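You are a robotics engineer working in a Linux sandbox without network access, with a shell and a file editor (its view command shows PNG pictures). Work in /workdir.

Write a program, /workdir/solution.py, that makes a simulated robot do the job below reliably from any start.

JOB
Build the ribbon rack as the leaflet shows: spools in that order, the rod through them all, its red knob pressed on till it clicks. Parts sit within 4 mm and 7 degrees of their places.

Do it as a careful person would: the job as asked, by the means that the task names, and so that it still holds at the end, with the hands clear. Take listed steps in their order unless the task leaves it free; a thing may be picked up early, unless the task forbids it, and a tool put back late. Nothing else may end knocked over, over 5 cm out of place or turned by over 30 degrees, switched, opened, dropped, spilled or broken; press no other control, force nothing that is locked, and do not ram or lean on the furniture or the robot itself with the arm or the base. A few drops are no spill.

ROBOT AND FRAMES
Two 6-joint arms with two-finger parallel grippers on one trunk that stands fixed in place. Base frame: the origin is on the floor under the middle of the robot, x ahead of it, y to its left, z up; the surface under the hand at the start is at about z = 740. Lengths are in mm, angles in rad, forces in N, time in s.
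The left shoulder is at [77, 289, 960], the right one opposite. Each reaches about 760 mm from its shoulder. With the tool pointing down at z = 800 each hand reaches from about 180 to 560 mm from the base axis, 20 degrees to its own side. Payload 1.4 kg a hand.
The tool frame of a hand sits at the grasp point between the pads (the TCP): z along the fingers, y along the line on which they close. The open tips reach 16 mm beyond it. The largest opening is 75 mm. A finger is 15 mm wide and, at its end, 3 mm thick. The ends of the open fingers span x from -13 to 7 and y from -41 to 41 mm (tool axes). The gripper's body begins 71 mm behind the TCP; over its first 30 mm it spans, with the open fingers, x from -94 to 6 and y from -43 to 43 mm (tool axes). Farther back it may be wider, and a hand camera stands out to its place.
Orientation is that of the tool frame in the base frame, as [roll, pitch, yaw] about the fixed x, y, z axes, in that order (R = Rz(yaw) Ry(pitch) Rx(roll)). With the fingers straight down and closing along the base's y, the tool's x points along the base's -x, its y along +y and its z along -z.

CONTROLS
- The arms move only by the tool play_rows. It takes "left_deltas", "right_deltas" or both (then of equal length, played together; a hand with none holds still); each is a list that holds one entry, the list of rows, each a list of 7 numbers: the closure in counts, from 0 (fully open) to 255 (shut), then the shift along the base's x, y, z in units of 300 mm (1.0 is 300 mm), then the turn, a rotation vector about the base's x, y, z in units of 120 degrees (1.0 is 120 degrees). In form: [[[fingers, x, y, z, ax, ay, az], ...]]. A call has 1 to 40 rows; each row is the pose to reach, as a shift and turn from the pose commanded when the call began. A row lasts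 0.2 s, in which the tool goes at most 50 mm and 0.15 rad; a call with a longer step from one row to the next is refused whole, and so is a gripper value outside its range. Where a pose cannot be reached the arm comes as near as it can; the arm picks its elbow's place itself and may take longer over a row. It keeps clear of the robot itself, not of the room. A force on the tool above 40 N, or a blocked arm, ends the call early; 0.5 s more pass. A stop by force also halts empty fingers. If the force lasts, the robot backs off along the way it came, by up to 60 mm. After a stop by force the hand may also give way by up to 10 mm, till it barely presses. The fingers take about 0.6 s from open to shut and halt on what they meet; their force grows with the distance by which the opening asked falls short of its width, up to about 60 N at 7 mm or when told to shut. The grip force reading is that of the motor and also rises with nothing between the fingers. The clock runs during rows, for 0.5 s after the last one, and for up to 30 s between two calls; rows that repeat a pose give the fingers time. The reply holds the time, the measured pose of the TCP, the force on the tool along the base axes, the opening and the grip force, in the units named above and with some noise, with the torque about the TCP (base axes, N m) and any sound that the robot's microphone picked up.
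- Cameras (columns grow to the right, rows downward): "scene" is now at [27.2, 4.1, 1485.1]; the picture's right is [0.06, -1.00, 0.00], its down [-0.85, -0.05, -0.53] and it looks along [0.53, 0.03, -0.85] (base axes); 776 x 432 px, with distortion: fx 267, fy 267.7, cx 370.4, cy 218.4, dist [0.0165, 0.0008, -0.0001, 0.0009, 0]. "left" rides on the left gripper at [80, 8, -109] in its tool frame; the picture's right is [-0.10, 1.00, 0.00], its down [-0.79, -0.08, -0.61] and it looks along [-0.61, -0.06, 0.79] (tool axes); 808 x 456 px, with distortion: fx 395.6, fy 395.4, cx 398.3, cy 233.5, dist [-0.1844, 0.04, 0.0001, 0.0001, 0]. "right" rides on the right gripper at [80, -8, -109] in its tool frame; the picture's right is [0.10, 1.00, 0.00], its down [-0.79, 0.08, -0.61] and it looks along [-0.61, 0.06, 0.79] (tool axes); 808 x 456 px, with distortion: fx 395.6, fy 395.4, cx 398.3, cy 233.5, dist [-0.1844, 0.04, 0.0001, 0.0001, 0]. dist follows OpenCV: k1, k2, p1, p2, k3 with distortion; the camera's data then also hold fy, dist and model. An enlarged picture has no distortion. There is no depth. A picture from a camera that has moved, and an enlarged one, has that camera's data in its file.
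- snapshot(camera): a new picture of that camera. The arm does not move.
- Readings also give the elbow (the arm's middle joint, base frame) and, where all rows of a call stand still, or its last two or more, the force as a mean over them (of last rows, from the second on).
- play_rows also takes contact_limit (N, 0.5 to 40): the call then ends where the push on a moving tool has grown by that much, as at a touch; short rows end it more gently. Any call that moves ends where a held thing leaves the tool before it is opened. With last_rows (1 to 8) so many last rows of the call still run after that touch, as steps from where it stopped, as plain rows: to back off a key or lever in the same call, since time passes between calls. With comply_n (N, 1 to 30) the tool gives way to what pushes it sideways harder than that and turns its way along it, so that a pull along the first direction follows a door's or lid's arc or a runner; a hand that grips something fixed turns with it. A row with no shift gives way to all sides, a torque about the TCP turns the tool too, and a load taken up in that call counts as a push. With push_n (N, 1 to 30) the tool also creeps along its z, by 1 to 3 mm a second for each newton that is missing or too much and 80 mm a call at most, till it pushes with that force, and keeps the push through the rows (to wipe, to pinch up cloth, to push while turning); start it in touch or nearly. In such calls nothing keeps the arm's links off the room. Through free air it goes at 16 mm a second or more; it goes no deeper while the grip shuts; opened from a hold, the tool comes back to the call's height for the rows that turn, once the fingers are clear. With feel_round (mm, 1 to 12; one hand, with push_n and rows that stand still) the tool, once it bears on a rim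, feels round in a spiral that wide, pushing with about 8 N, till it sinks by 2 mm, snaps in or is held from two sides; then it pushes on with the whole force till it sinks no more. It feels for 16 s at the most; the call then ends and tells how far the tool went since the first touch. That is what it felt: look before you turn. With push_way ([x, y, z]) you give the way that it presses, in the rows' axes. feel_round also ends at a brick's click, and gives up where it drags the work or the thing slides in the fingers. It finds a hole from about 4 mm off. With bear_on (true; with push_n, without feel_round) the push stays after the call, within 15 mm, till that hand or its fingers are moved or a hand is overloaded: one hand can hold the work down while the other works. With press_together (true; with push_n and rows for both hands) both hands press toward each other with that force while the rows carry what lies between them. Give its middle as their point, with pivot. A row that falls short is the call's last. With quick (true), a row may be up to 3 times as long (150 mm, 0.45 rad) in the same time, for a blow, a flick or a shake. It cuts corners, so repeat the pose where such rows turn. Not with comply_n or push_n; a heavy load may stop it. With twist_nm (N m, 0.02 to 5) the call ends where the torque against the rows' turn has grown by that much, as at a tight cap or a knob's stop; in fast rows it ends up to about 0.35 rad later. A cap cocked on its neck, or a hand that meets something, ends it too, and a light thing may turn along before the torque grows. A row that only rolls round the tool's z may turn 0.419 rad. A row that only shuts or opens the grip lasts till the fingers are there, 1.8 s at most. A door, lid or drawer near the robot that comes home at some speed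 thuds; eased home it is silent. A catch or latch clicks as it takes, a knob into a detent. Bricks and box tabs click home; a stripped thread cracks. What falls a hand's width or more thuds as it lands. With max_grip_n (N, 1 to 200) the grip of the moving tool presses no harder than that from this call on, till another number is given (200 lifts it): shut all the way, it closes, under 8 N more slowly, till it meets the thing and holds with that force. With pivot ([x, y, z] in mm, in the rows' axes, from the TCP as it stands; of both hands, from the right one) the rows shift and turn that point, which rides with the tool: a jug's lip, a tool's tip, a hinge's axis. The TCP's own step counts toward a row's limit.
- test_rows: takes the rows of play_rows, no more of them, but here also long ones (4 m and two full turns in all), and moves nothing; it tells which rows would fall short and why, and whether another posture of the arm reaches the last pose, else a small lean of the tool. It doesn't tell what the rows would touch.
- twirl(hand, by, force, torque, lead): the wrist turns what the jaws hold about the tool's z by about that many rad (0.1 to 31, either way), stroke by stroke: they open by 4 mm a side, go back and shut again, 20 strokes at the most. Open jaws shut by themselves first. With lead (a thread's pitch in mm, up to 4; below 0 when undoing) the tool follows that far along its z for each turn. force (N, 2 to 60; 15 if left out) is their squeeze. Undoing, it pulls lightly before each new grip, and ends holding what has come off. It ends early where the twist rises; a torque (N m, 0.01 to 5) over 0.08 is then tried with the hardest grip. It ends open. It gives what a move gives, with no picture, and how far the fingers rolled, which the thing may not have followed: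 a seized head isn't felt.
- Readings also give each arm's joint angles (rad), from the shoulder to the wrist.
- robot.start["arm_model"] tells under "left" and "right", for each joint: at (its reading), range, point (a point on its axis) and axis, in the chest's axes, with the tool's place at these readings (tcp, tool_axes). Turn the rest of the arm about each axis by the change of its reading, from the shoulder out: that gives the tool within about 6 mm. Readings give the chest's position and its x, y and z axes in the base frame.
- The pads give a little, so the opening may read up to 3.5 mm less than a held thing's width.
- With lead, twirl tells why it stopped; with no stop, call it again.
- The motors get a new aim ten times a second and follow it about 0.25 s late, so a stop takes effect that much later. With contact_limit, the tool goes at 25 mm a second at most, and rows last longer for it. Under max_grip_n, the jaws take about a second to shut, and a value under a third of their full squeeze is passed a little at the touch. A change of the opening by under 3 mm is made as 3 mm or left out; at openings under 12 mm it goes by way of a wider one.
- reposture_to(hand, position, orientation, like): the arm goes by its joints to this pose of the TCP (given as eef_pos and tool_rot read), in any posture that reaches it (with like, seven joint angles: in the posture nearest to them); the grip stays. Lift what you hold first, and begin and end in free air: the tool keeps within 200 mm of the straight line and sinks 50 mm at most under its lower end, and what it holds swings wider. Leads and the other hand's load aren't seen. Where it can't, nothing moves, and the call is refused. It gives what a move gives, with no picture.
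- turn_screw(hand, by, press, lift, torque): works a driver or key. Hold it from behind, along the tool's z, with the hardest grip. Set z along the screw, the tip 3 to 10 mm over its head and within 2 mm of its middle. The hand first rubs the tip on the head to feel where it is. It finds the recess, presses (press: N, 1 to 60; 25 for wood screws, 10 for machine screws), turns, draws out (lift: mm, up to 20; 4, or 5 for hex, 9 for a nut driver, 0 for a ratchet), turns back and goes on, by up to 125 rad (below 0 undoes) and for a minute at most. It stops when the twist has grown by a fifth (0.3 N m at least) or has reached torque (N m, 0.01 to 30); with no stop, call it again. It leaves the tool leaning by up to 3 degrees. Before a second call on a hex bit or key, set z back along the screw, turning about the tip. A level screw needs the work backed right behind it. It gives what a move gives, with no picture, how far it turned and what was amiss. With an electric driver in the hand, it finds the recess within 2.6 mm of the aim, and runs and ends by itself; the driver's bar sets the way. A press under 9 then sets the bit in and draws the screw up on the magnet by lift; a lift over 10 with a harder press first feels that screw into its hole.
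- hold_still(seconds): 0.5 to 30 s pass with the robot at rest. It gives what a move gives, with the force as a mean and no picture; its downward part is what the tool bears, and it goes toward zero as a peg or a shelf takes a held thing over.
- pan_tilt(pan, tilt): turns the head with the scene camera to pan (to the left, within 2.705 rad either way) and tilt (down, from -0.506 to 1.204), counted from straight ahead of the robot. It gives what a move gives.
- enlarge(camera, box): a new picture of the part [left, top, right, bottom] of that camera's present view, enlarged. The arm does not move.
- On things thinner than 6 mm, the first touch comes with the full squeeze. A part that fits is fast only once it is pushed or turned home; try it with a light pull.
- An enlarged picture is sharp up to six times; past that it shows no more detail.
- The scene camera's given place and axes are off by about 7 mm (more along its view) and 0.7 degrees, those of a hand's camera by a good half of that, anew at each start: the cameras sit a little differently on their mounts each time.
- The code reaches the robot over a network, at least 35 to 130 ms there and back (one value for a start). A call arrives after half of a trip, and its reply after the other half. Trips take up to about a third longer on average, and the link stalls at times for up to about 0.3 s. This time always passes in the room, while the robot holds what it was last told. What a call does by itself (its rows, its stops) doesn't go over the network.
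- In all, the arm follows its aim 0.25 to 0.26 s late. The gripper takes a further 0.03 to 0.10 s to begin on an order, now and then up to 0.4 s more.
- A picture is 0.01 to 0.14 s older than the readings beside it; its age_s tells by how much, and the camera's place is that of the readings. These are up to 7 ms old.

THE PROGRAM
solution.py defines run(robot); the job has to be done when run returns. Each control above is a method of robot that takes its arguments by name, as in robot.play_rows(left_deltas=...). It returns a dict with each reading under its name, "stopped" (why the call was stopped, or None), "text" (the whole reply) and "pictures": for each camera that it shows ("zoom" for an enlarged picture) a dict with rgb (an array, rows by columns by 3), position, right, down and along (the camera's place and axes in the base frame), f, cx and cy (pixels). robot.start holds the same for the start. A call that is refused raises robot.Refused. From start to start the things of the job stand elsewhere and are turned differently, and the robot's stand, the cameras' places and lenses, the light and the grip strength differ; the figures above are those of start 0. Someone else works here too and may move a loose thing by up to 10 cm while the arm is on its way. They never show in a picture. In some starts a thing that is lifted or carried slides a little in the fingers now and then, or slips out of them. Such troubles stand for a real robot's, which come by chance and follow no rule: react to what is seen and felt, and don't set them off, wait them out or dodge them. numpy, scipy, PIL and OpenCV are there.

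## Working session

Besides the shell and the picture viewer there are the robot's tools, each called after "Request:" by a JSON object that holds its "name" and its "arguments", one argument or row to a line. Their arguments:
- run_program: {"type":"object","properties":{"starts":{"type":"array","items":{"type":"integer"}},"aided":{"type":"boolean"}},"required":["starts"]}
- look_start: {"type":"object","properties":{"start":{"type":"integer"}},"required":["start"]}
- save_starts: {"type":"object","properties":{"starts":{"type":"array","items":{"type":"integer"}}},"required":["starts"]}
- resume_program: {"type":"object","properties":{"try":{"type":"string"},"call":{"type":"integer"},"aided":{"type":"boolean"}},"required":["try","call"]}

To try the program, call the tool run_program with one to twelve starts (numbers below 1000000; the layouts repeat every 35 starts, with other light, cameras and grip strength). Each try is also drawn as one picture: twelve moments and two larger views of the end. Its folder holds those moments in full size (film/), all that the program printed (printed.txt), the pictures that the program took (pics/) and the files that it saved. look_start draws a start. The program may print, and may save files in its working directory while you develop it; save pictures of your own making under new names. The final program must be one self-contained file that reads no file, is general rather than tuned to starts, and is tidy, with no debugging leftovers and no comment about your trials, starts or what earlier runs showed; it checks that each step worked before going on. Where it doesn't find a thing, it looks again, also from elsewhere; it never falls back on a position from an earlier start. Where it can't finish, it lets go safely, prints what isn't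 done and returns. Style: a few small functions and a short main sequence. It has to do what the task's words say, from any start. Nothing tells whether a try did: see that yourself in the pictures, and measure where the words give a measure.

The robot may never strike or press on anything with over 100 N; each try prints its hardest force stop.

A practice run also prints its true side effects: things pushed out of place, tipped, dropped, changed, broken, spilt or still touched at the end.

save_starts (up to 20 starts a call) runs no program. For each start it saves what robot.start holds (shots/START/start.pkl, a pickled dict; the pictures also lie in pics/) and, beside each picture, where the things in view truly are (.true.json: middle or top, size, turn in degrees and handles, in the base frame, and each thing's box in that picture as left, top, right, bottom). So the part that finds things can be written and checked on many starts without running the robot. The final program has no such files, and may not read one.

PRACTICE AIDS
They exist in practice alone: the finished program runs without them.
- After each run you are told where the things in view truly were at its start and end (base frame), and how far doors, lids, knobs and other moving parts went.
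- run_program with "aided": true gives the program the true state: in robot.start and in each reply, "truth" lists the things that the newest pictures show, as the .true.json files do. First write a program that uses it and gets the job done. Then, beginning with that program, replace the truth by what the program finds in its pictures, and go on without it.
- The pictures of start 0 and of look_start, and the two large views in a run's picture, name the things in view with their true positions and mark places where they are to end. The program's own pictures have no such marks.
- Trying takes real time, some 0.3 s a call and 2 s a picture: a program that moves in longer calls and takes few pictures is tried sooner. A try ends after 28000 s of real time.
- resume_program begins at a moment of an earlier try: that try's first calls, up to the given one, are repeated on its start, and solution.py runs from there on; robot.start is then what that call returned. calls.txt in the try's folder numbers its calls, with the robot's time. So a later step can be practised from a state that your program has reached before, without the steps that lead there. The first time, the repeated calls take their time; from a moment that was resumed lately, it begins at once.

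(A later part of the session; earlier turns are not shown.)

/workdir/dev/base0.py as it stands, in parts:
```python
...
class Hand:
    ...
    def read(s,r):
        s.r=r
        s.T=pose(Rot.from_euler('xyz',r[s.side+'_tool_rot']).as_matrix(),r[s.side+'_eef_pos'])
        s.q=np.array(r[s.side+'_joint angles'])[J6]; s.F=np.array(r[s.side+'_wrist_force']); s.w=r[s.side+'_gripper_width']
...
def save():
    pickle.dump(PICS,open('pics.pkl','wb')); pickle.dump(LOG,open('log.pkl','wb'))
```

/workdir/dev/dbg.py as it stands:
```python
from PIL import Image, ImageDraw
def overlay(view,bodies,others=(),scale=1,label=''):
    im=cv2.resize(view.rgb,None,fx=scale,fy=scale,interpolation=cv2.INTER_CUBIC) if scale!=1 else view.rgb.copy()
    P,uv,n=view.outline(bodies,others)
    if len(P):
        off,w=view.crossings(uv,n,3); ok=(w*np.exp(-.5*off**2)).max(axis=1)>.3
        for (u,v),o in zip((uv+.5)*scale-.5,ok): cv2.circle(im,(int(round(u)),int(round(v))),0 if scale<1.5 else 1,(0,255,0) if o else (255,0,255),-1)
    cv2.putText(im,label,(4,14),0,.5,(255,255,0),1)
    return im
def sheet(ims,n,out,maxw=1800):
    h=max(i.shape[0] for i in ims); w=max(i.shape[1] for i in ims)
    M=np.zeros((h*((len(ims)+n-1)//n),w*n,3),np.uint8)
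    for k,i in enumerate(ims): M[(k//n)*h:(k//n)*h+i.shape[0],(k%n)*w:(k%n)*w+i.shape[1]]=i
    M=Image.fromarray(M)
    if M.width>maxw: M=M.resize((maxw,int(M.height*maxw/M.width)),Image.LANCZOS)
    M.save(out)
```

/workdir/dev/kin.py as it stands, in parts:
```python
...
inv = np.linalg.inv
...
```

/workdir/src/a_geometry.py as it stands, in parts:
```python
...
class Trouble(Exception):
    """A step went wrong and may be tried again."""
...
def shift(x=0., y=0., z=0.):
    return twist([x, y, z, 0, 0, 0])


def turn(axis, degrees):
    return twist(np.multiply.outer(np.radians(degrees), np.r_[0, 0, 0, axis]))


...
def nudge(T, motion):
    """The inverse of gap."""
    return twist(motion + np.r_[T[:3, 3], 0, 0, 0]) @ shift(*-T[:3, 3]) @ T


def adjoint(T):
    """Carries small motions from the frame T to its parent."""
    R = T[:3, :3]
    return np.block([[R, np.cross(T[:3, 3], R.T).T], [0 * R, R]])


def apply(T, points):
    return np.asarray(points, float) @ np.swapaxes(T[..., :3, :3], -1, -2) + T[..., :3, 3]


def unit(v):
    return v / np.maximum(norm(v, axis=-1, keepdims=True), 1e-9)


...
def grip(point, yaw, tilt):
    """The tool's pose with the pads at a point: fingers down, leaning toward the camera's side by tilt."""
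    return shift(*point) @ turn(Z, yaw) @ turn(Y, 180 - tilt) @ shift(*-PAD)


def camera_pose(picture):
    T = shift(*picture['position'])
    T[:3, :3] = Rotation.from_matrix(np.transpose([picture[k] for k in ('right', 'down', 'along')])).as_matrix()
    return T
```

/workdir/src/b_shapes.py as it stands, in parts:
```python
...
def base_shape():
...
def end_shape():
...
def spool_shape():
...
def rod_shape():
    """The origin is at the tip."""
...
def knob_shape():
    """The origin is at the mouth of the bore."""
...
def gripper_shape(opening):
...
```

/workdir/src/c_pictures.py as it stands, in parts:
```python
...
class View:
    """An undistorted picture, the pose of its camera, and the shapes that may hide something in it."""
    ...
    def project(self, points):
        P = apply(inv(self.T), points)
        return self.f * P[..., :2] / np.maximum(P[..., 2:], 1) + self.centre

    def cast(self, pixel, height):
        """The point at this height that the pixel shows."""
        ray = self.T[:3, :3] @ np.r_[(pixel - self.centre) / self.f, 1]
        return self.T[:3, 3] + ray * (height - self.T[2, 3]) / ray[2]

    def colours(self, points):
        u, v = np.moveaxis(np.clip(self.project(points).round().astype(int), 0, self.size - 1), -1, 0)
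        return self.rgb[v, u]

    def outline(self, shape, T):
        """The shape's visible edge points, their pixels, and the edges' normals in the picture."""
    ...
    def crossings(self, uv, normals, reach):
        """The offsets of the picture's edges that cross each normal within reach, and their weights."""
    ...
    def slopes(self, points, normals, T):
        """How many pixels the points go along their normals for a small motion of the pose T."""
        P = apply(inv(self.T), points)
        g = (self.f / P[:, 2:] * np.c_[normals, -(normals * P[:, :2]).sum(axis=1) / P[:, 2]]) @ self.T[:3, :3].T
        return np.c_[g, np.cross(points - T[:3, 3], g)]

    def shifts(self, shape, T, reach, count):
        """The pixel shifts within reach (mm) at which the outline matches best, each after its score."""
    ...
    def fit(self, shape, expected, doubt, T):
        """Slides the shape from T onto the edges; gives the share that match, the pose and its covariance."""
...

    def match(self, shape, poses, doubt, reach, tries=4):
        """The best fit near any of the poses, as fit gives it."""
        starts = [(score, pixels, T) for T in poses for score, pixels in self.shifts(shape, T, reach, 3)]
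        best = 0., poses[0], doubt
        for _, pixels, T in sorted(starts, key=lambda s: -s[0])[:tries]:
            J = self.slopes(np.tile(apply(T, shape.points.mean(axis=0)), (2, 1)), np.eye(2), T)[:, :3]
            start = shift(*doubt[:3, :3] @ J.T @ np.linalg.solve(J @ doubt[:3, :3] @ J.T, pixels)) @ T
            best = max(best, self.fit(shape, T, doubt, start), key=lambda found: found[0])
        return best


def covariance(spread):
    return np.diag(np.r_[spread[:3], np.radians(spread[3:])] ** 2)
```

View /tmp/a.png

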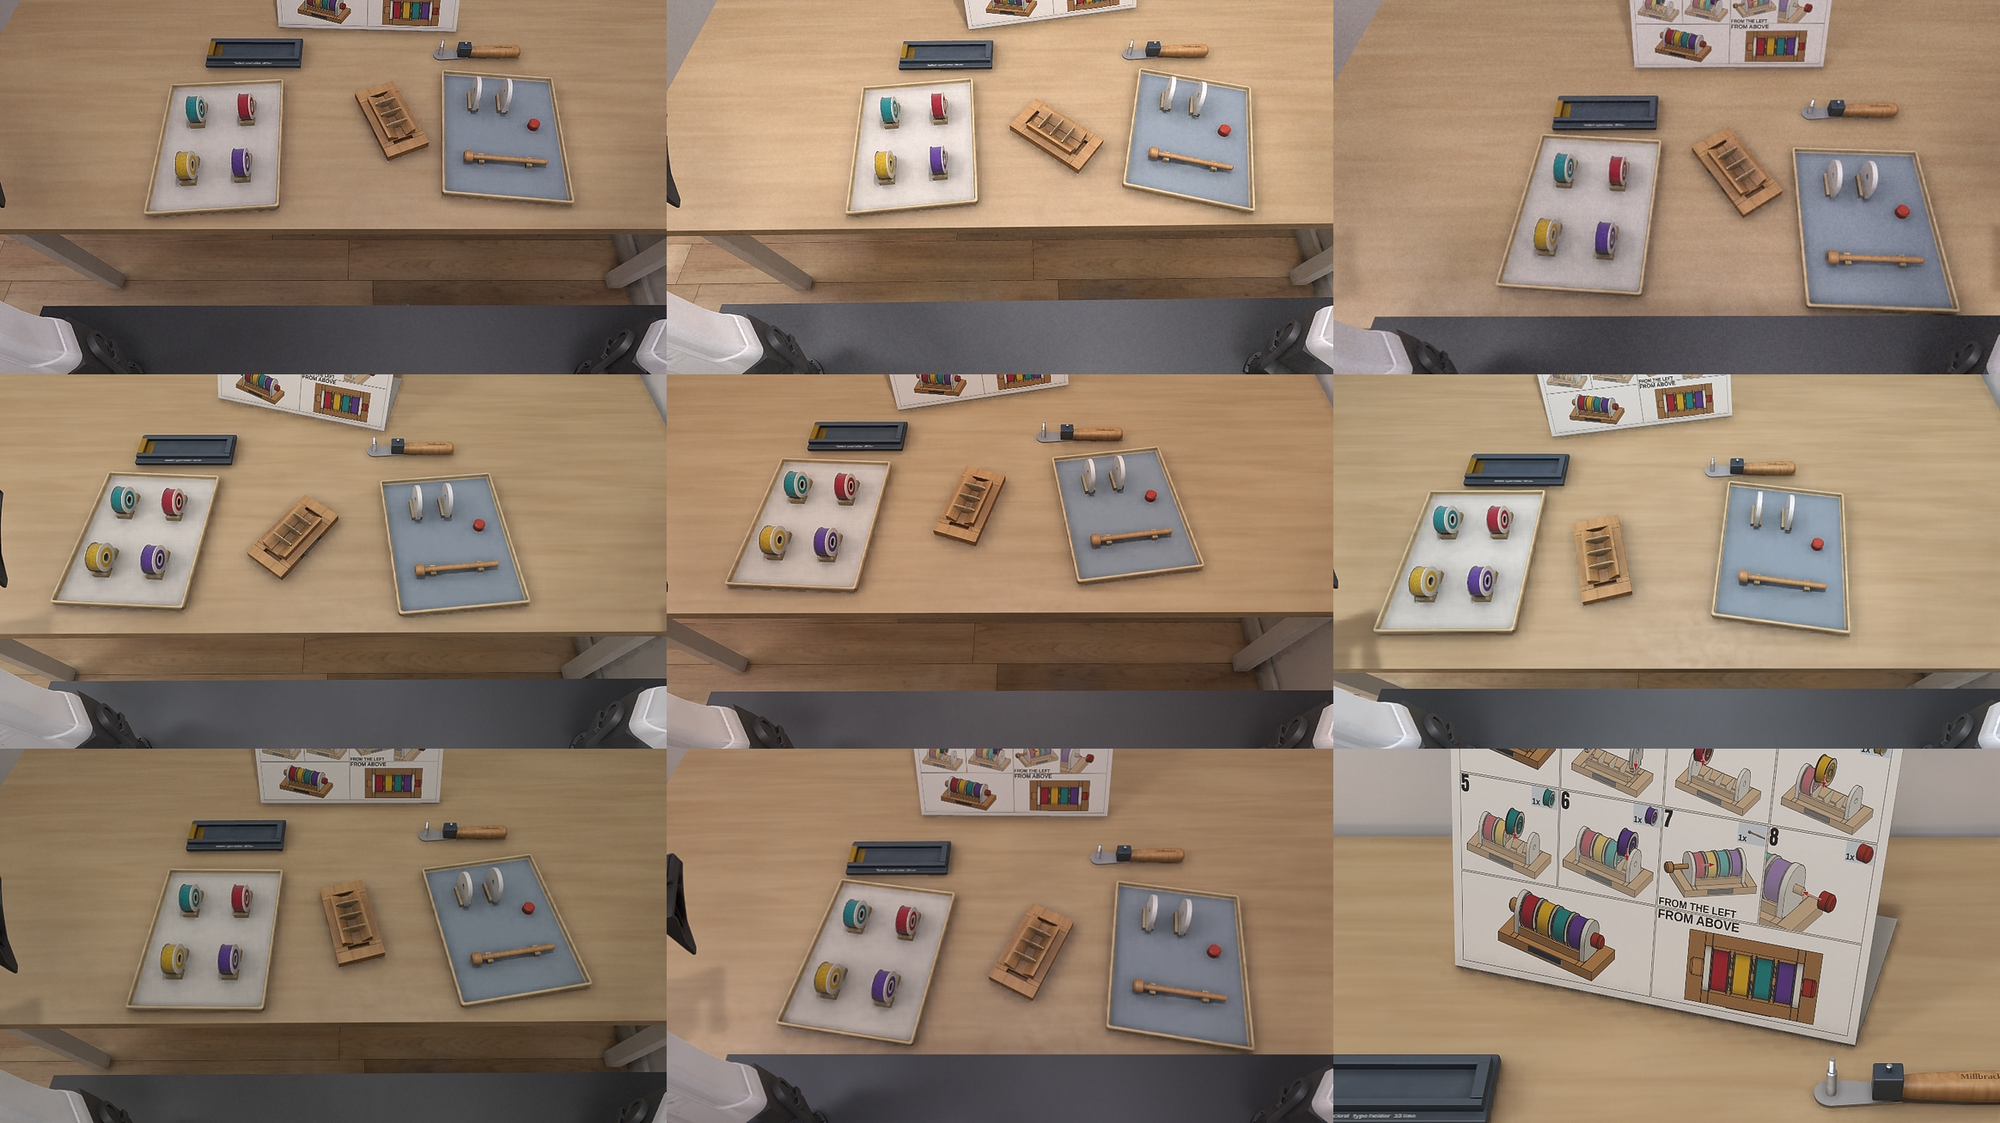

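```bash
cd /workdir && cat > /tmp/v.py <<'E'
import pickle
for f in ('a_geometry','b_shapes','c_pictures'): exec(open(f'/workdir/src/{f}.py').read())
np.set_printoptions(precision=2,suppress=True,linewidth=170)
from PIL import Image
ims=[]
for s in (2,12,19,20,30,33,11,24):
    P=pickle.load(open(f'runs/012_start{s}/pics.pkl','rb')); p=P['all']; v=View(p,camera_pose(p))
    g=box(np.arange(380,700,10),np.arange(-450,550,10),[740]); c=v.colours(g).astype(float)
    med=np.median(c,0)
    L=np.log(cv2.GaussianBlur(v.rgb.astype(np.float32),(0,0),.8)+3)-np.log(med+3)
    F=np.dstack([L[...,0]-L[...,1],L[...,1]-L[...,2],L.mean(2)])
    def at(X,r=1):
        u,w=v.project(np.array(X,float)).round().astype(int); return np.median(F[w-r:w+r+1,u-r:u+r+1].reshape(-1,3),0)
    out=[]
    for t in P['truth']:
        n=t['name']
        if 'tray' in n: out.append((n[7:10],at(np.r_[t['centre'][:2],746],4)))
        if 'base' in n: out.append(('base',at(t['centre'],15)))
    print(s,med,out)
    hsv=cv2.cvtColor(np.clip(v.rgb*(np.array([180,148,112])/med),0,255).astype(np.uint8),cv2.COLOR_RGB2HSV)
    ims.append(np.clip(np.dstack([128+F[...,0]*400,128+F[...,1]*400,128+F[...,2]*200]),0,255).astype(np.uint8))
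    if s==19: 
        H=np.histogram2d(F[30:380,:,0].ravel(),F[30:380,:,1].ravel(),bins=400,range=[[-1.5,1.5],[-1.5,1.5]])[0]
        h=(np.log1p(H)*40).clip(0,255).astype(np.uint8); h[::20,::20]=255;h[200,::3]=255;h[::3,200]=255
exec(open('/workdir/dev/dbg.py').read())
sheet(ims+[np.dstack([h]*3)],3,'/tmp/a.png',2000)
E
python3 /tmp/v.py
```

```text
2 [161. 134. 110.] [('base', array([ 0.13,  0.15, -0.44])), ('spo', array([-0.12, -0.18,  0.28])), ('rod', array([-0.22, -0.28,  0.03]))]
12 [213. 177. 149.] [('base', array([ 0.1 ,  0.15, -0.45])), ('rod', array([-0.22, -0.24, -0.01])), ('spo', array([-0.14, -0.14,  0.25]))]
19 [174. 143. 116.] [('base', array([ 0.1 ,  0.08, -0.47])), ('rod', array([-0.24, -0.31,  0.02])), ('spo', array([-0.13, -0.2 ,  0.26]))]
20 [169. 143. 116.] [('base', array([ 0.11,  0.13, -0.46])), ('spo', array([-0.13, -0.17,  0.32])), ('rod', array([-0.23, -0.27,  0.01]))]
30 [176. 140. 112.] [('base', array([ 0.12,  0.18, -0.49])), ('spo', array([-0.13, -0.16,  0.3 ]))]
33 [188. 165. 136.] [('base', array([ 0.12,  0.17, -0.49])), ('spo', array([-0.12, -0.17,  0.27])), ('rod', array([-0.22, -0.28,  0.02]))]
11 [142. 120.  94.] [('base', array([ 0.11,  0.14, -0.47])), ('spo', array([-0.13, -0.19,  0.29])), ('rod', array([-0.24, -0.3 , -0.  ]))]
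24 [159. 128. 102.] [('base', array([ 0.1 ,  0.11, -0.45])), ('spo', array([-0.13, -0.19,  0.24])), ('rod', array([-0.23, -0.3 , -0.  ]))]
```

View /tmp/a.png

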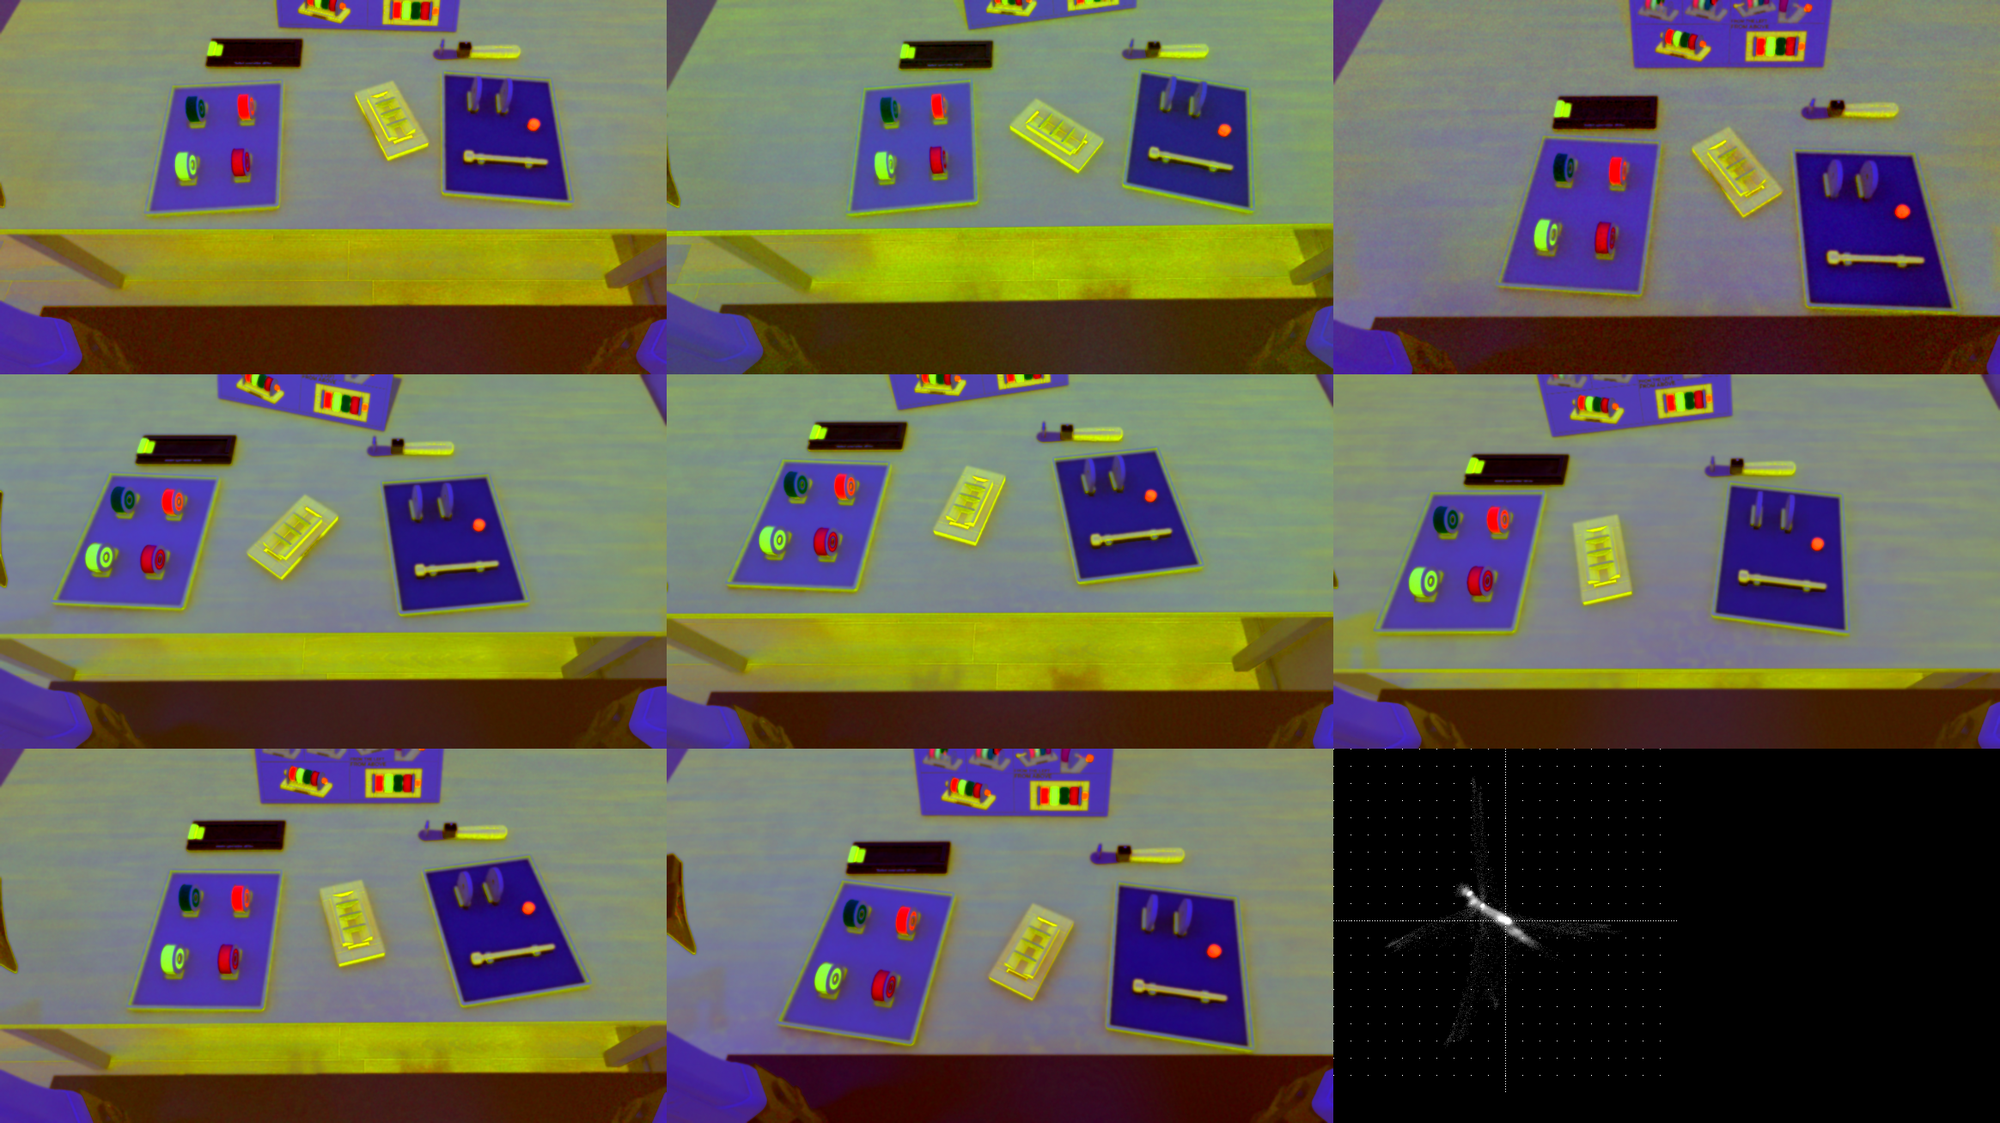

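```bash
cd /workdir/src && python3 - <<'E'
s=open('c_pictures.py').read()
old=s[s.index("    def match(self"):s.index("def covariance")]
new='''    def tinted(self, shape, T, colour):
        """The share of the shape's edges that have the colour beside them."""
        u, v = self.outline(shape, T)[1].round().astype(int).T
        return cv2.dilate(masks(self.rgb)[colour], np.ones((7, 7)))[v, u].sum() / max(len(u), 1)

    def match(self, shape, poses, doubt, reach):
        """Fits from the likeliest starts near the poses, the best first: what fit gives, and that pose."""
        starts = [(score, pixels, T) for T in poses for score, pixels in self.shifts(shape, T, reach, 3)]
        fits = []
        for _, pixels, T in sorted(starts, key=lambda start: -start[0])[:3 if len(poses) == 1 else 6]:
            J = self.slopes(np.tile(apply(T, shape.points.mean(axis=0)), (2, 1)), np.eye(2), T)[:, :3]
            way = doubt[:3, :3] @ J.T @ np.linalg.solve(J @ doubt[:3, :3] @ J.T, pixels)
            fits.append((*self.fit(shape, T, doubt, shift(*way) @ T), T))
        return sorted(fits, key=lambda found: -found[0])


HUES = {'table': (0, 0), 'wood': (.1, .14), 'white': (-.13, -.18), 'blue': (-.23, -.29),
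        'red': (.7, -.3), 'yellow': (.03, .7), 'teal': (-.8, -.2), 'purple': (.15, -.8)}


def masks(rgb, table=(170, 142, 114)):
    """Which pixels have which colour; HUES are log(red / green) and log(green / blue), less the table's."""
    log = np.log((cv2.GaussianBlur(rgb.astype(np.float32), (0, 0), .8) + 3) / np.add(table, 3, dtype=np.float32))
    nearest = np.argmin([(log[..., 0] - log[..., 1] - a) ** 2 + (log[..., 1] - log[..., 2] - b) ** 2
                         for a, b in HUES.values()], axis=0)
    return {name: cv2.medianBlur((nearest == k).astype(np.uint8), 3) for k, name in enumerate(HUES)}


def blobs(mask):
    """The area and the middle of each patch of a mask, the largest first."""
    _, _, stats, middles = cv2.connectedComponentsWithStats(mask)
    return sorted(zip(stats[1:, cv2.CC_STAT_AREA], middles[1:]), key=lambda blob: -blob[0])


'''
s=s.replace(old,new)
s=s[:s.index("def covariance")]
open('c_pictures.py','w').write(s)
E
cat > d_belief.py <<'E'
# ---------------------------------------------------------------- what is believed about the room

def covariance(spread):
    return np.diag(np.r_[spread[:3], np.radians(spread[3:])] ** 2)


class Belief:
    """One Kalman filter for the parts' poses, the head camera's pose and the arms' joint offsets."""

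    def __init__(self):
        self.members, self.P = [], np.zeros((0, 0))

    def join(self, member):
        member.slot = slice(len(self.P), len(self.P) + 6)
        self.members.append(member)
        self.P = np.pad(self.P, (0, 6))

    def doubt(self, member, extra, afresh=False):
        if afresh:
            self.P[member.slot] = self.P[:, member.slot] = 0
        self.P[member.slot, member.slot] += extra

    def relative(self, thing, camera):
        """How the errors of all members move the thing against the camera."""
        A = np.zeros((6, len(self.P)))
        for member, sign in ((thing, 1), (camera, -1)):
            while member is not None:
                A[:, member.slot] += sign * adjoint(shift(*-thing.pose[:3, 3])) @ member.leverage()
                member = member.parent
        return A

    def correct(self, thing, camera, seen, before, after):
        """Takes in that the camera saw the thing at a pose, which narrowed its covariance."""
        seen = inv(camera.pose) @ seen
        gain = self.P @ self.relative(thing, camera).T @ inv(before)
        self.P -= gain @ (before - after) @ gain.T
        change = gain @ gap(camera.pose @ seen, thing.pose)
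        for member in self.members:
            member.adjust(change[member.slot])


class Body:
    """Something with an uncertain pose: in the room, in a hand or in the rack."""

    def __init__(self, belief):
        self.belief, self.parent, self.local = belief, None, None
        belief.join(self)

    @property
    def frame(self):
        return np.eye(4) if self.parent is None else self.parent.pose

    @property
    def pose(self):
        return self.frame @ self.local

    def leverage(self):
        return adjoint(self.frame @ shift(*self.local[:3, 3]))

    def adjust(self, motion):
        if self.local is not None:
            self.local = nudge(self.local, motion)

    def doubt(self, spread, about=None, afresh=False):
        lever = adjoint(shift(*(0 * X if about is None else about - self.local[:3, 3])))
        self.belief.doubt(self, lever @ covariance(spread) @ lever.T, afresh)

    def put(self, parent, local, spread, about=None):
        self.parent, self.local = parent, local
        self.doubt(spread, about, afresh=True)


class Part(Body):
    """rests: the ways it can lie on a surface; turns: the turns that leave its shape the same."""

    def __init__(self, belief, name, colour, shape, area, rests, turns, tint=0.):
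        super().__init__(belief)
        self.name, self.colour, self.shape, self.area = name, colour, shape, area
        self.rests, self.turns, self.tint = rests, turns, tint
        self.middle = (shape.corners.min(axis=0) + shape.corners.max(axis=0)) / 2
        self.radius = norm(shape.corners - self.middle, axis=1).max()

    @property
    def centre(self):
        return apply(self.pose, self.middle)

    def lying(self, spot, surface):
        """All the poses in which it could rest with its middle over the spot."""
        poses = []
        for rest, span in self.rests:
            T = shift(0, 0, surface - apply(rest, self.shape.corners)[:, 2].min()) @ shift(*-apply(rest, self.middle)[:2]) @ rest
            poses += list(shift(*spot[:2]) @ turn(Z, np.arange(0, span, 400 / self.radius)) @ T)
        return poses


class Lens:
    """The optics of one camera."""

    def __init__(self, robot, name):
        self.robot, self.name, self.data = robot, name, robot.start['pictures'][name]

    def picture(self, eye, points, margin):
        """An enlarged picture of the points, with a margin (mm) round them."""
        P = apply(inv(eye), points)
        depth = np.maximum(P[:, 2:], 30)
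        xy, f, size = P[:, :2] / depth, self.data['f'], np.array(self.data['rgb'].shape[1::-1])
        r2, (k1, k2) = (xy ** 2).sum(axis=1, keepdims=True), self.data.get('dist', (0, 0))[:2]
        uv = np.clip([self.data['cx'], self.data['cy']] + f * xy * (1 + k1 * r2 + k2 * r2 ** 2), 0, size)
        least = size * max(1 / 6, .16 * f / depth.mean())
        half = np.minimum(np.maximum(np.ptp(uv, axis=0) + 2 * margin * f / depth.mean(), least), size) / 2
        middle = np.clip((uv.min(axis=0) + uv.max(axis=0)) / 2, half, size - half)
        corners = [int(n) for n in np.r_[middle - half, middle + half]]
        return self.robot.enlarge(camera=self.name, box=corners)['pictures']['zoom']


class Head(Body):
    def __init__(self, robot, belief):
        super().__init__(belief)
        self.robot, self.lens = robot, Lens(robot, 'scene')

    @property
    def eye(self):
        return self.pose

    def aim(self, pan, tilt):
        self.robot.pan_tilt(pan=pan, tilt=tilt)
        self.put(None, camera_pose(self.robot.snapshot(camera='scene')['pictures']['scene']), (5, 5, 7, .6, .6, .6))


E
cat > e_hand.py <<'E'
# ---------------------------------------------------------------- the arms

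class Arm:
    """The kinematics of one arm, for many postures at once."""
    WEIGHTS = np.array([1, 1, 1, 200, 200, 200])

    def __init__(self, start, side):
        model = start['arm_model'][side]
        self.used = np.flatnonzero(norm(model['axis'], axis=1) > .5)
        self.zero, self.axes = np.array(model['at'])[self.used], unit(np.array(model['axis'])[self.used])
        self.low, self.high = np.array(model['range'])[self.used].T
        self.points = np.array(model['point'])[self.used] + start['chest position']
        self.tool = shift(*np.add(model['tcp'], start['chest position']))
        self.tool[:3, :3] = Rotation.from_matrix(np.transpose(model['tool_axes'])).as_matrix()

    def place(self, joints):
        """The tool's poses, and how the joints move them."""
        T, axes, points = np.tile(np.eye(4), (len(joints), 1, 1)), [], []
        for axis, point, change in zip(self.axes, self.points, (joints - self.zero).T):
            axes.append(T[:, :3, :3] @ axis)
            points.append(apply(T, point))
            T = T @ (shift(*point) @ turn(axis, np.degrees(change)) @ shift(*-point))
        T = T @ self.tool
        return T, np.concatenate([np.cross(axes, T[:, :3, 3] - points), axes], axis=2).transpose(1, 2, 0)

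    def solve(self, poses, offsets=0., seed=None):
        """The joints that bring the tool nearest to the poses, and how far it stays off."""
        joints = np.tile(np.array([0, .5, 1.3, .8, 1.57, 0]) if seed is None else seed, (len(poses), 1))
        for _ in range(30):
            T, J = self.place(joints)
            error, J = self.WEIGHTS * gap(poses, T), self.WEIGHTS[:, None] * J
            step = np.linalg.solve(J.swapaxes(1, 2) @ J + 20 * np.eye(6), J.swapaxes(1, 2) @ error[..., None])[..., 0]
            if abs(step).max() < 2e-5:
                break
            step /= np.maximum(1, abs(step).max(axis=1, keepdims=True) / .4)
            joints = np.clip(joints + step, self.low + offsets, self.high + offsets)
        return joints, norm(error, axis=1)


class Hand:
    """An arm with its gripper and camera. All its poses are true ones, as far as the belief knows."""
    parent = None

    def __init__(self, robot, belief, side):
        self.robot, self.belief, self.side = robot, belief, side
        self.arm, self.lens = Arm(robot.start, side), Lens(robot, side)
        self.offsets, self.closure, self.load = np.zeros(6), 0., None
        belief.join(self)
        belief.doubt(self, np.diag(np.radians([.8, 1.5, 2, 3, 3, 3]) ** 2))
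        self.read(robot.start)
        self.aim = self.reading
        self.mount = inv(self.reading) @ camera_pose(robot.start['pictures'][side])

    def read(self, reply):
        self.reading = shift(*reply[self.side + '_eef_pos'])
        self.reading[:3, :3] = Rotation.from_euler('xyz', reply[self.side + '_tool_rot']).as_matrix()
        seed = np.array(reply[self.side + '_joint angles'])[self.arm.used]
        self.joints = self.arm.solve(self.reading[None], seed=seed)[0][0]
        self.opening, self.force = reply[self.side + '_gripper_width'], np.array(reply[self.side + '_wrist_force'])
        self.adjust(0.)

    def adjust(self, change):
        self.offsets = self.offsets + change
        (self.pose,), (self.J,) = self.arm.place((self.joints + self.offsets)[None])

    def leverage(self):
        return adjoint(shift(*self.pose[:3, 3])) @ self.J

    @property
    def eye(self):
        return self.pose @ self.mount

    def calibrate(self):
        """Finds how the camera sits on its mount from where it sees the open fingers."""
        fingers = gripper_shape(self.opening)
        fingers.solids = []
        view = View(self.lens.picture(self.mount, fingers.points, 10), self.mount, faint=.08)
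        lever = adjoint(shift(*self.mount[:3, 3]))
        score, T = view.match(fingers, [np.eye(4)], lever @ covariance((5, 5, 5, .5, .5, .5)) @ lever.T, 14)[0][:2]
        if score < .65:
            return False
        self.mount = inv(T) @ self.mount
        return True

    def strain(self, poses):
        """How hard the poses are to reach: about 1 near a joint's limit, without bound beyond it."""
        joints, miss = self.arm.solve(poses, self.offsets)
        room = np.minimum(joints - self.offsets - self.arm.low, self.arm.high + self.offsets - joints)
        room[:, 2] -= .15
        return np.where(miss < .5, 3 * np.exp(-room / .1).sum(axis=1), np.inf)

    def readings(self, goals, speed):
        """What the motors have to read, row by row, on straight lines through the goals."""
        poses, here = [], self.pose
        for goal in goals:
            way = gap(goal, here)
            n = int(max(norm(way[:3]) / speed, norm(way[3:]) / .1)) + 1
            poses += [nudge(here, way * k / n) for k in range(1, n + 1)]
            here = goal
        return list(self.arm.place(self.arm.solve(np.array(poses), self.offsets)[0] - self.offsets)[0])

    def rows(self, readings):
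        units = np.repeat([300, np.radians(120)], 3)
        return [[[self.closure, *map(float, gap(reading, self.aim) / units)] for reading in readings]]

    def arrive(self, reply, reading, free):
        """Takes in a call's reply. The arm's lag in free air is made up for in the next call."""
        before = self.joints
        self.read(reply)
        self.belief.doubt(self, min(norm(self.joints - before) + .02, 1) * np.diag(np.radians([.15, .2, .3, .3, .3, .3]) ** 2))
        self.aim = self.reading if reply['stopped'] else nudge(reading, .6 * free * gap(self.reading, reading))

    def play(self, readings, **options):
        reply = self.robot.play_rows(**{self.side + '_deltas': self.rows(readings)}, **options)
        self.arrive(reply, readings[-1], not options)
        return reply

    def move(self, *goals, speed=30):
        readings = self.readings(goals, speed)
        readings.append(readings[-1])
        for first in range(0, len(readings), 24):
            reply = self.play(readings[first:first + 24])
            if self.load and self.opening < 4:
                raise Trouble(f'the {self.load.name} left the {self.side} hand')
            if reply['stopped']:
                raise Trouble(f"the {self.side} arm was stopped: {reply['stopped']}")

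    def settle(self, goal, within=.5):
        """Goes to a pose close by, again and again till the arm has come to rest near enough."""
        for _ in range(5):
            self.move(goal, speed=8)
            if norm(gap(goal, self.pose)[:3]) < within:
                return

    def travel(self, goal):
        """Goes up, across at a clear height, and down."""
        ends = np.array([shift(z=max(0, CLEAR - T[2, 3])) @ T for T in (self.pose, goal)])
        if norm(gap(*ends)[3:]) > 1:
            half = self.arm.place(self.arm.solve(ends, self.offsets)[0].mean(axis=0, keepdims=True))[0][0]
            half[:3, 3] = ends[:, :3, 3].mean(axis=0)
            ends = [ends[0], half, ends[1]]
        self.move(*ends, goal)

    def press(self, goal, force):
        """Goes slowly toward a pose, till it meets a force."""
        readings = self.readings([goal], 3)
        return self.play(readings + readings[-1:], contact_limit=force)

    def jaws(self, opening):
        self.closure = float(np.clip(255 * (1 - opening / 75), 0, 255))
        self.robot.play_rows(**{self.side + '_deltas': self.rows([self.aim])})
        self.read(self.robot.hold_still(seconds=.5))


E
cat > f_cell.py <<'E'
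# ---------------------------------------------------------------- the workplace

GOOD = .5                                 # share of a part's edges that has to show for it to count as seen
ROUND = turn(X, np.arange(0, 360, 15))
EVEN = turn(Z, [0, 180])
COLOURS = ('red', 'yellow', 'teal', 'purple')


class Cell:
    """The robot and the parts."""

    def __init__(self, robot):
        self.robot, self.belief = robot, Belief()
        self.head = Head(robot, self.belief)
        self.hands = self.left, self.right = [Hand(robot, self.belief, side) for side in ('left', 'right')]
        level, up, down = np.eye(4), turn(Y, -90), turn(Y, 90)
        self.base = Part(self.belief, 'base', 'wood', base_shape(), (7000, 25000), [(level, 180)], EVEN)
        self.ends = [Part(self.belief, 'end', 'white', end_shape(), (350, 6000), [(level, 180), (up, 360)], EVEN)
                     for _ in range(2)]
        self.spools = [Part(self.belief, colour + ' spool', colour, spool_shape(), (450, 3000), [(level, 180), (up, 1)],
                            np.concatenate(EVEN[:, None] @ ROUND), .2) for colour in COLOURS]
        self.rod = Part(self.belief, 'rod', 'wood', rod_shape(), (700, 4000), [(level, 360)], ROUND)
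        self.knob = Part(self.belief, 'knob', 'red', knob_shape(), (200, 800), [(up, 1), (down, 1), (level, 360)], ROUND, .8)
        self.parts = [self.base, *self.spools, *self.ends, self.rod, self.knob]
        self.holders = []

    def known(self, but=None):
        return [part for part in self.parts if part is not but and part.local is not None]

    def view(self, camera, points, margin, subject=None):
        blockers = [(gripper_shape(hand.opening), hand.pose, .7 if hand is camera else 3) for hand in self.hands]
        blockers += [(part.shape, part.pose, -.1) for part in self.known(subject)]
        return View(camera.lens.picture(camera.eye, points, margin), camera.eye, blockers)

    def look(self, camera, part, reach=12, poses=None):
        """Looks for a part within reach of where it is believed to be, or at any of the poses."""
        view = self.view(camera, apply(part.pose, part.shape.corners), reach, part)
        ray = part.centre - camera.eye[:3, 3]
        blur = .06 + .15 * norm(ray) / view.f
        bias = covariance(np.repeat([blur, np.degrees(blur / part.radius)], 3))
        bias[:3, :3] += np.outer(ray, ray) * (.4 * blur / part.radius) ** 2
        A = self.belief.relative(part, camera)
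        doubt = A @ self.belief.P @ A.T + bias
        for score, T, narrowed, start in view.match(part.shape, [part.pose] if poses is None else poses, doubt, reach):
            if score > GOOD and (not part.tint or view.tinted(part.shape, T, part.colour) > part.tint):
                part.local = inv(part.frame) @ start
                self.belief.correct(part, camera, T, doubt, narrowed)
                return True
        return False

    def overview(self):
        """A view of the whole workplace from the head, and its colours."""
        view = self.view(self.head, box((190, 760), (-520, 620), (TABLE,)), 0)
        table = np.median(view.colours(box(range(380, 700, 10), range(-450, 550, 10), (TABLE,))), axis=0)
        return view, masks(view.rgb, table)

    def seek(self, part, overview=None):
        """Finds a part wherever it lies: at patches of its colour and size, or where it was last."""
        view, colours = overview or self.overview()
        last = None if part.local is None else part.centre
        part.local, spots = None, []
        for area, pixel in blobs(colours[part.colour]):
            spot = view.cast(pixel, TRAY + 15)
            area *= (apply(inv(view.T), spot)[2] / view.f) ** 2
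            taken = any(other.colour == part.colour and norm(other.centre - spot) < 30 for other in self.known())
            if part.area[0] < area < part.area[1] and not taken and 170 < spot[0] < 720 and abs(spot[1]) < 650:
                spots.append(spot)
        spots.sort(key=lambda spot: norm(spot - (view.cast(view.centre, TABLE) if last is None else last)))
        surface, height, tilt = (TABLE, .3, .1) if part is self.base else (TRAY - 1, 5, 3)
        for spot in spots + ([] if last is None else [last]):
            poses = part.lying(spot, surface)
            part.put(None, poses[0], (30, 30, height, tilt, tilt, 10))
            if self.look(self.head, part, 40, poses):
                return
        part.local = None
        raise Trouble(f'the {part.name} is not to be seen')

    def read_leaflet(self):
        """Puts the spools in the order in which the leaflet draws their colours side by side."""
        colours = masks(self.view(self.head, box((640, 950), (-300, 450), (TABLE, TABLE + 60)), 0).rgb)
        rows = [[]]
        for spool in self.spools:
            rows = [row + [blob] for row in rows for blob in blobs(colours[spool.colour])[:5]]

        def looseness(row):
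            return np.ptp([pixel for _, pixel in row], axis=0).sum() / min(area for area, _ in row) ** .5
        row = min(rows, key=looseness, default=None)
        if row is None or looseness(row) > 5:
            raise Trouble('the leaflet is not to be read')
        self.spools = [self.spools[k] for k in np.argsort([pixel[0] for _, pixel in row])]

    def park(self, *hands):
        for hand in hands or self.hands:
            side = 1 if hand is self.left else -1
            rest = grip((250, side * 490, 980), side * 20, 0)
            if norm(gap(rest, hand.pose)[:3]) > 40:
                hand.travel(rest)


E
cd /workdir && cat > dev/fake.py <<'E'
import pickle,time,sys
for f in ('a_geometry','b_shapes','c_pictures','d_belief','e_hand','f_cell'): exec(compile(open(f'/workdir/src/{f}.py').read(),f,'exec'))
np.set_printoptions(precision=2,suppress=True,linewidth=170)
from PIL import Image
exec(open('/workdir/dev/dbg2.py').read())
E
cat > dev/dbg2.py <<'E'
def overlay(view,shape,T,label=''):
    im=view.rgb.copy()
    P,uv,n=view.outline(shape,T)
    if len(P):
        off,w=view.crossings(uv,n,3); ok=(w*np.exp(-.5*off**2)).max(axis=1)>.3
        for (u,v),o in zip(uv,ok): cv2.circle(im,(int(round(u)),int(round(v))),1,(0,200,0) if o else (255,0,255),-1)
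    cv2.putText(im,label,(4,18),0,.6,(0,0,0),3); cv2.putText(im,label,(4,18),0,.6,(255,255,0),1)
    return im
def sheet(ims,n,out,maxw=1800):
    from PIL import Image
    h=max(i.shape[0] for i in ims); w=max(i.shape[1] for i in ims)
    M=np.zeros((h*((len(ims)+n-1)//n),w*n,3),np.uint8)
    for k,i in enumerate(ims): M[(k//n)*h:(k//n)*h+i.shape[0],(k%n)*w:(k%n)*w+i.shape[1]]=i
    M=Image.fromarray(M)
    if M.width>maxw: M=M.resize((maxw,int(M.height*maxw/M.width)),Image.LANCZOS)
    M.save(out)
E
cat > /tmp/v.py <<'E'
exec(open('/workdir/dev/fake.py').read())
pal=np.array([(200,180,150),(150,80,20),(255,255,255),(60,90,160),(255,0,0),(255,255,0),(0,200,200),(160,0,255)],np.uint8)
ims=[]
for s in (2,12,19,20,30,33,11,24):
    P=pickle.load(open(f'runs/012_start{s}/pics.pkl','rb')); p=P['all']; v=View(p,camera_pose(p))
    table = np.median(v.colours(box(range(380, 700, 10), range(-450, 550, 10), (TABLE,))), axis=0)
    m=masks(v.rgb,table); im=np.zeros_like(v.rgb)
    for k,n in enumerate(HUES): im[m[n]>0]=pal[k]
    ims.append(im)
    for n in list(HUES)[1:]:
        o=[]
        for a,px in blobs(m[n]):
            sp=v.cast(px,761); a=a*(apply(inv(v.T),sp)[2]/v.f)**2
            if a>150 and 170<sp[0]<720 and n!='blue': o.append('%d@%d,%d'%(a,sp[0],sp[1]))
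        if s in (2,19,33): print(s,n,o)
sheet(ims,3,'/tmp/a.png',2000)
E
python3 /tmp/v.py
```

```text
2 wood ['69232@274,-76', '13835@562,-54', '1334@470,-261', '831@360,260', '563@378,-314', '382@241,41', '421@389,-192', '201@240,78']
2 white ['44910@490,279', '2958@581,-331', '1321@296,551', '2033@640,-226', '798@410,-212']
2 blue []
2 red ['959@597,252', '415@551,-342']
2 yellow ['790@455,349']
2 teal ['880@591,358']
2 purple ['957@462,243']
19 wood ['13037@440,-72', '3199@588,-360', '1351@273,-287']
19 white ['51276@347,198', '1870@425,-317', '1649@427,-254', '1947@583,-250', '1387@340,-389', '533@275,-181', '769@626,190', '615@456,-210', '302@196,-284']
19 blue []
19 red ['897@445,157', '454@359,-365']
19 yellow ['740@317,272', '683@590,281']
19 teal ['846@451,263']
19 purple ['956@310,166']
33 wood ['19996@201,19', '13545@411,179', '3189@631,-154', '1185@369,-142', '419@273,396', '218@346,309', '170@459,309']
33 white ['45190@400,423', '3648@531,-158', '1289@321,-173', '1748@626,-50', '471@435,-47', '367@587,359', '151@502,482', '151@587,439']
33 blue []
33 red ['841@501,403', '374@445,-226']
33 yellow ['682@368,508', '708@638,476']
33 teal ['789@501,508']
33 purple ['856@369,403']
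```

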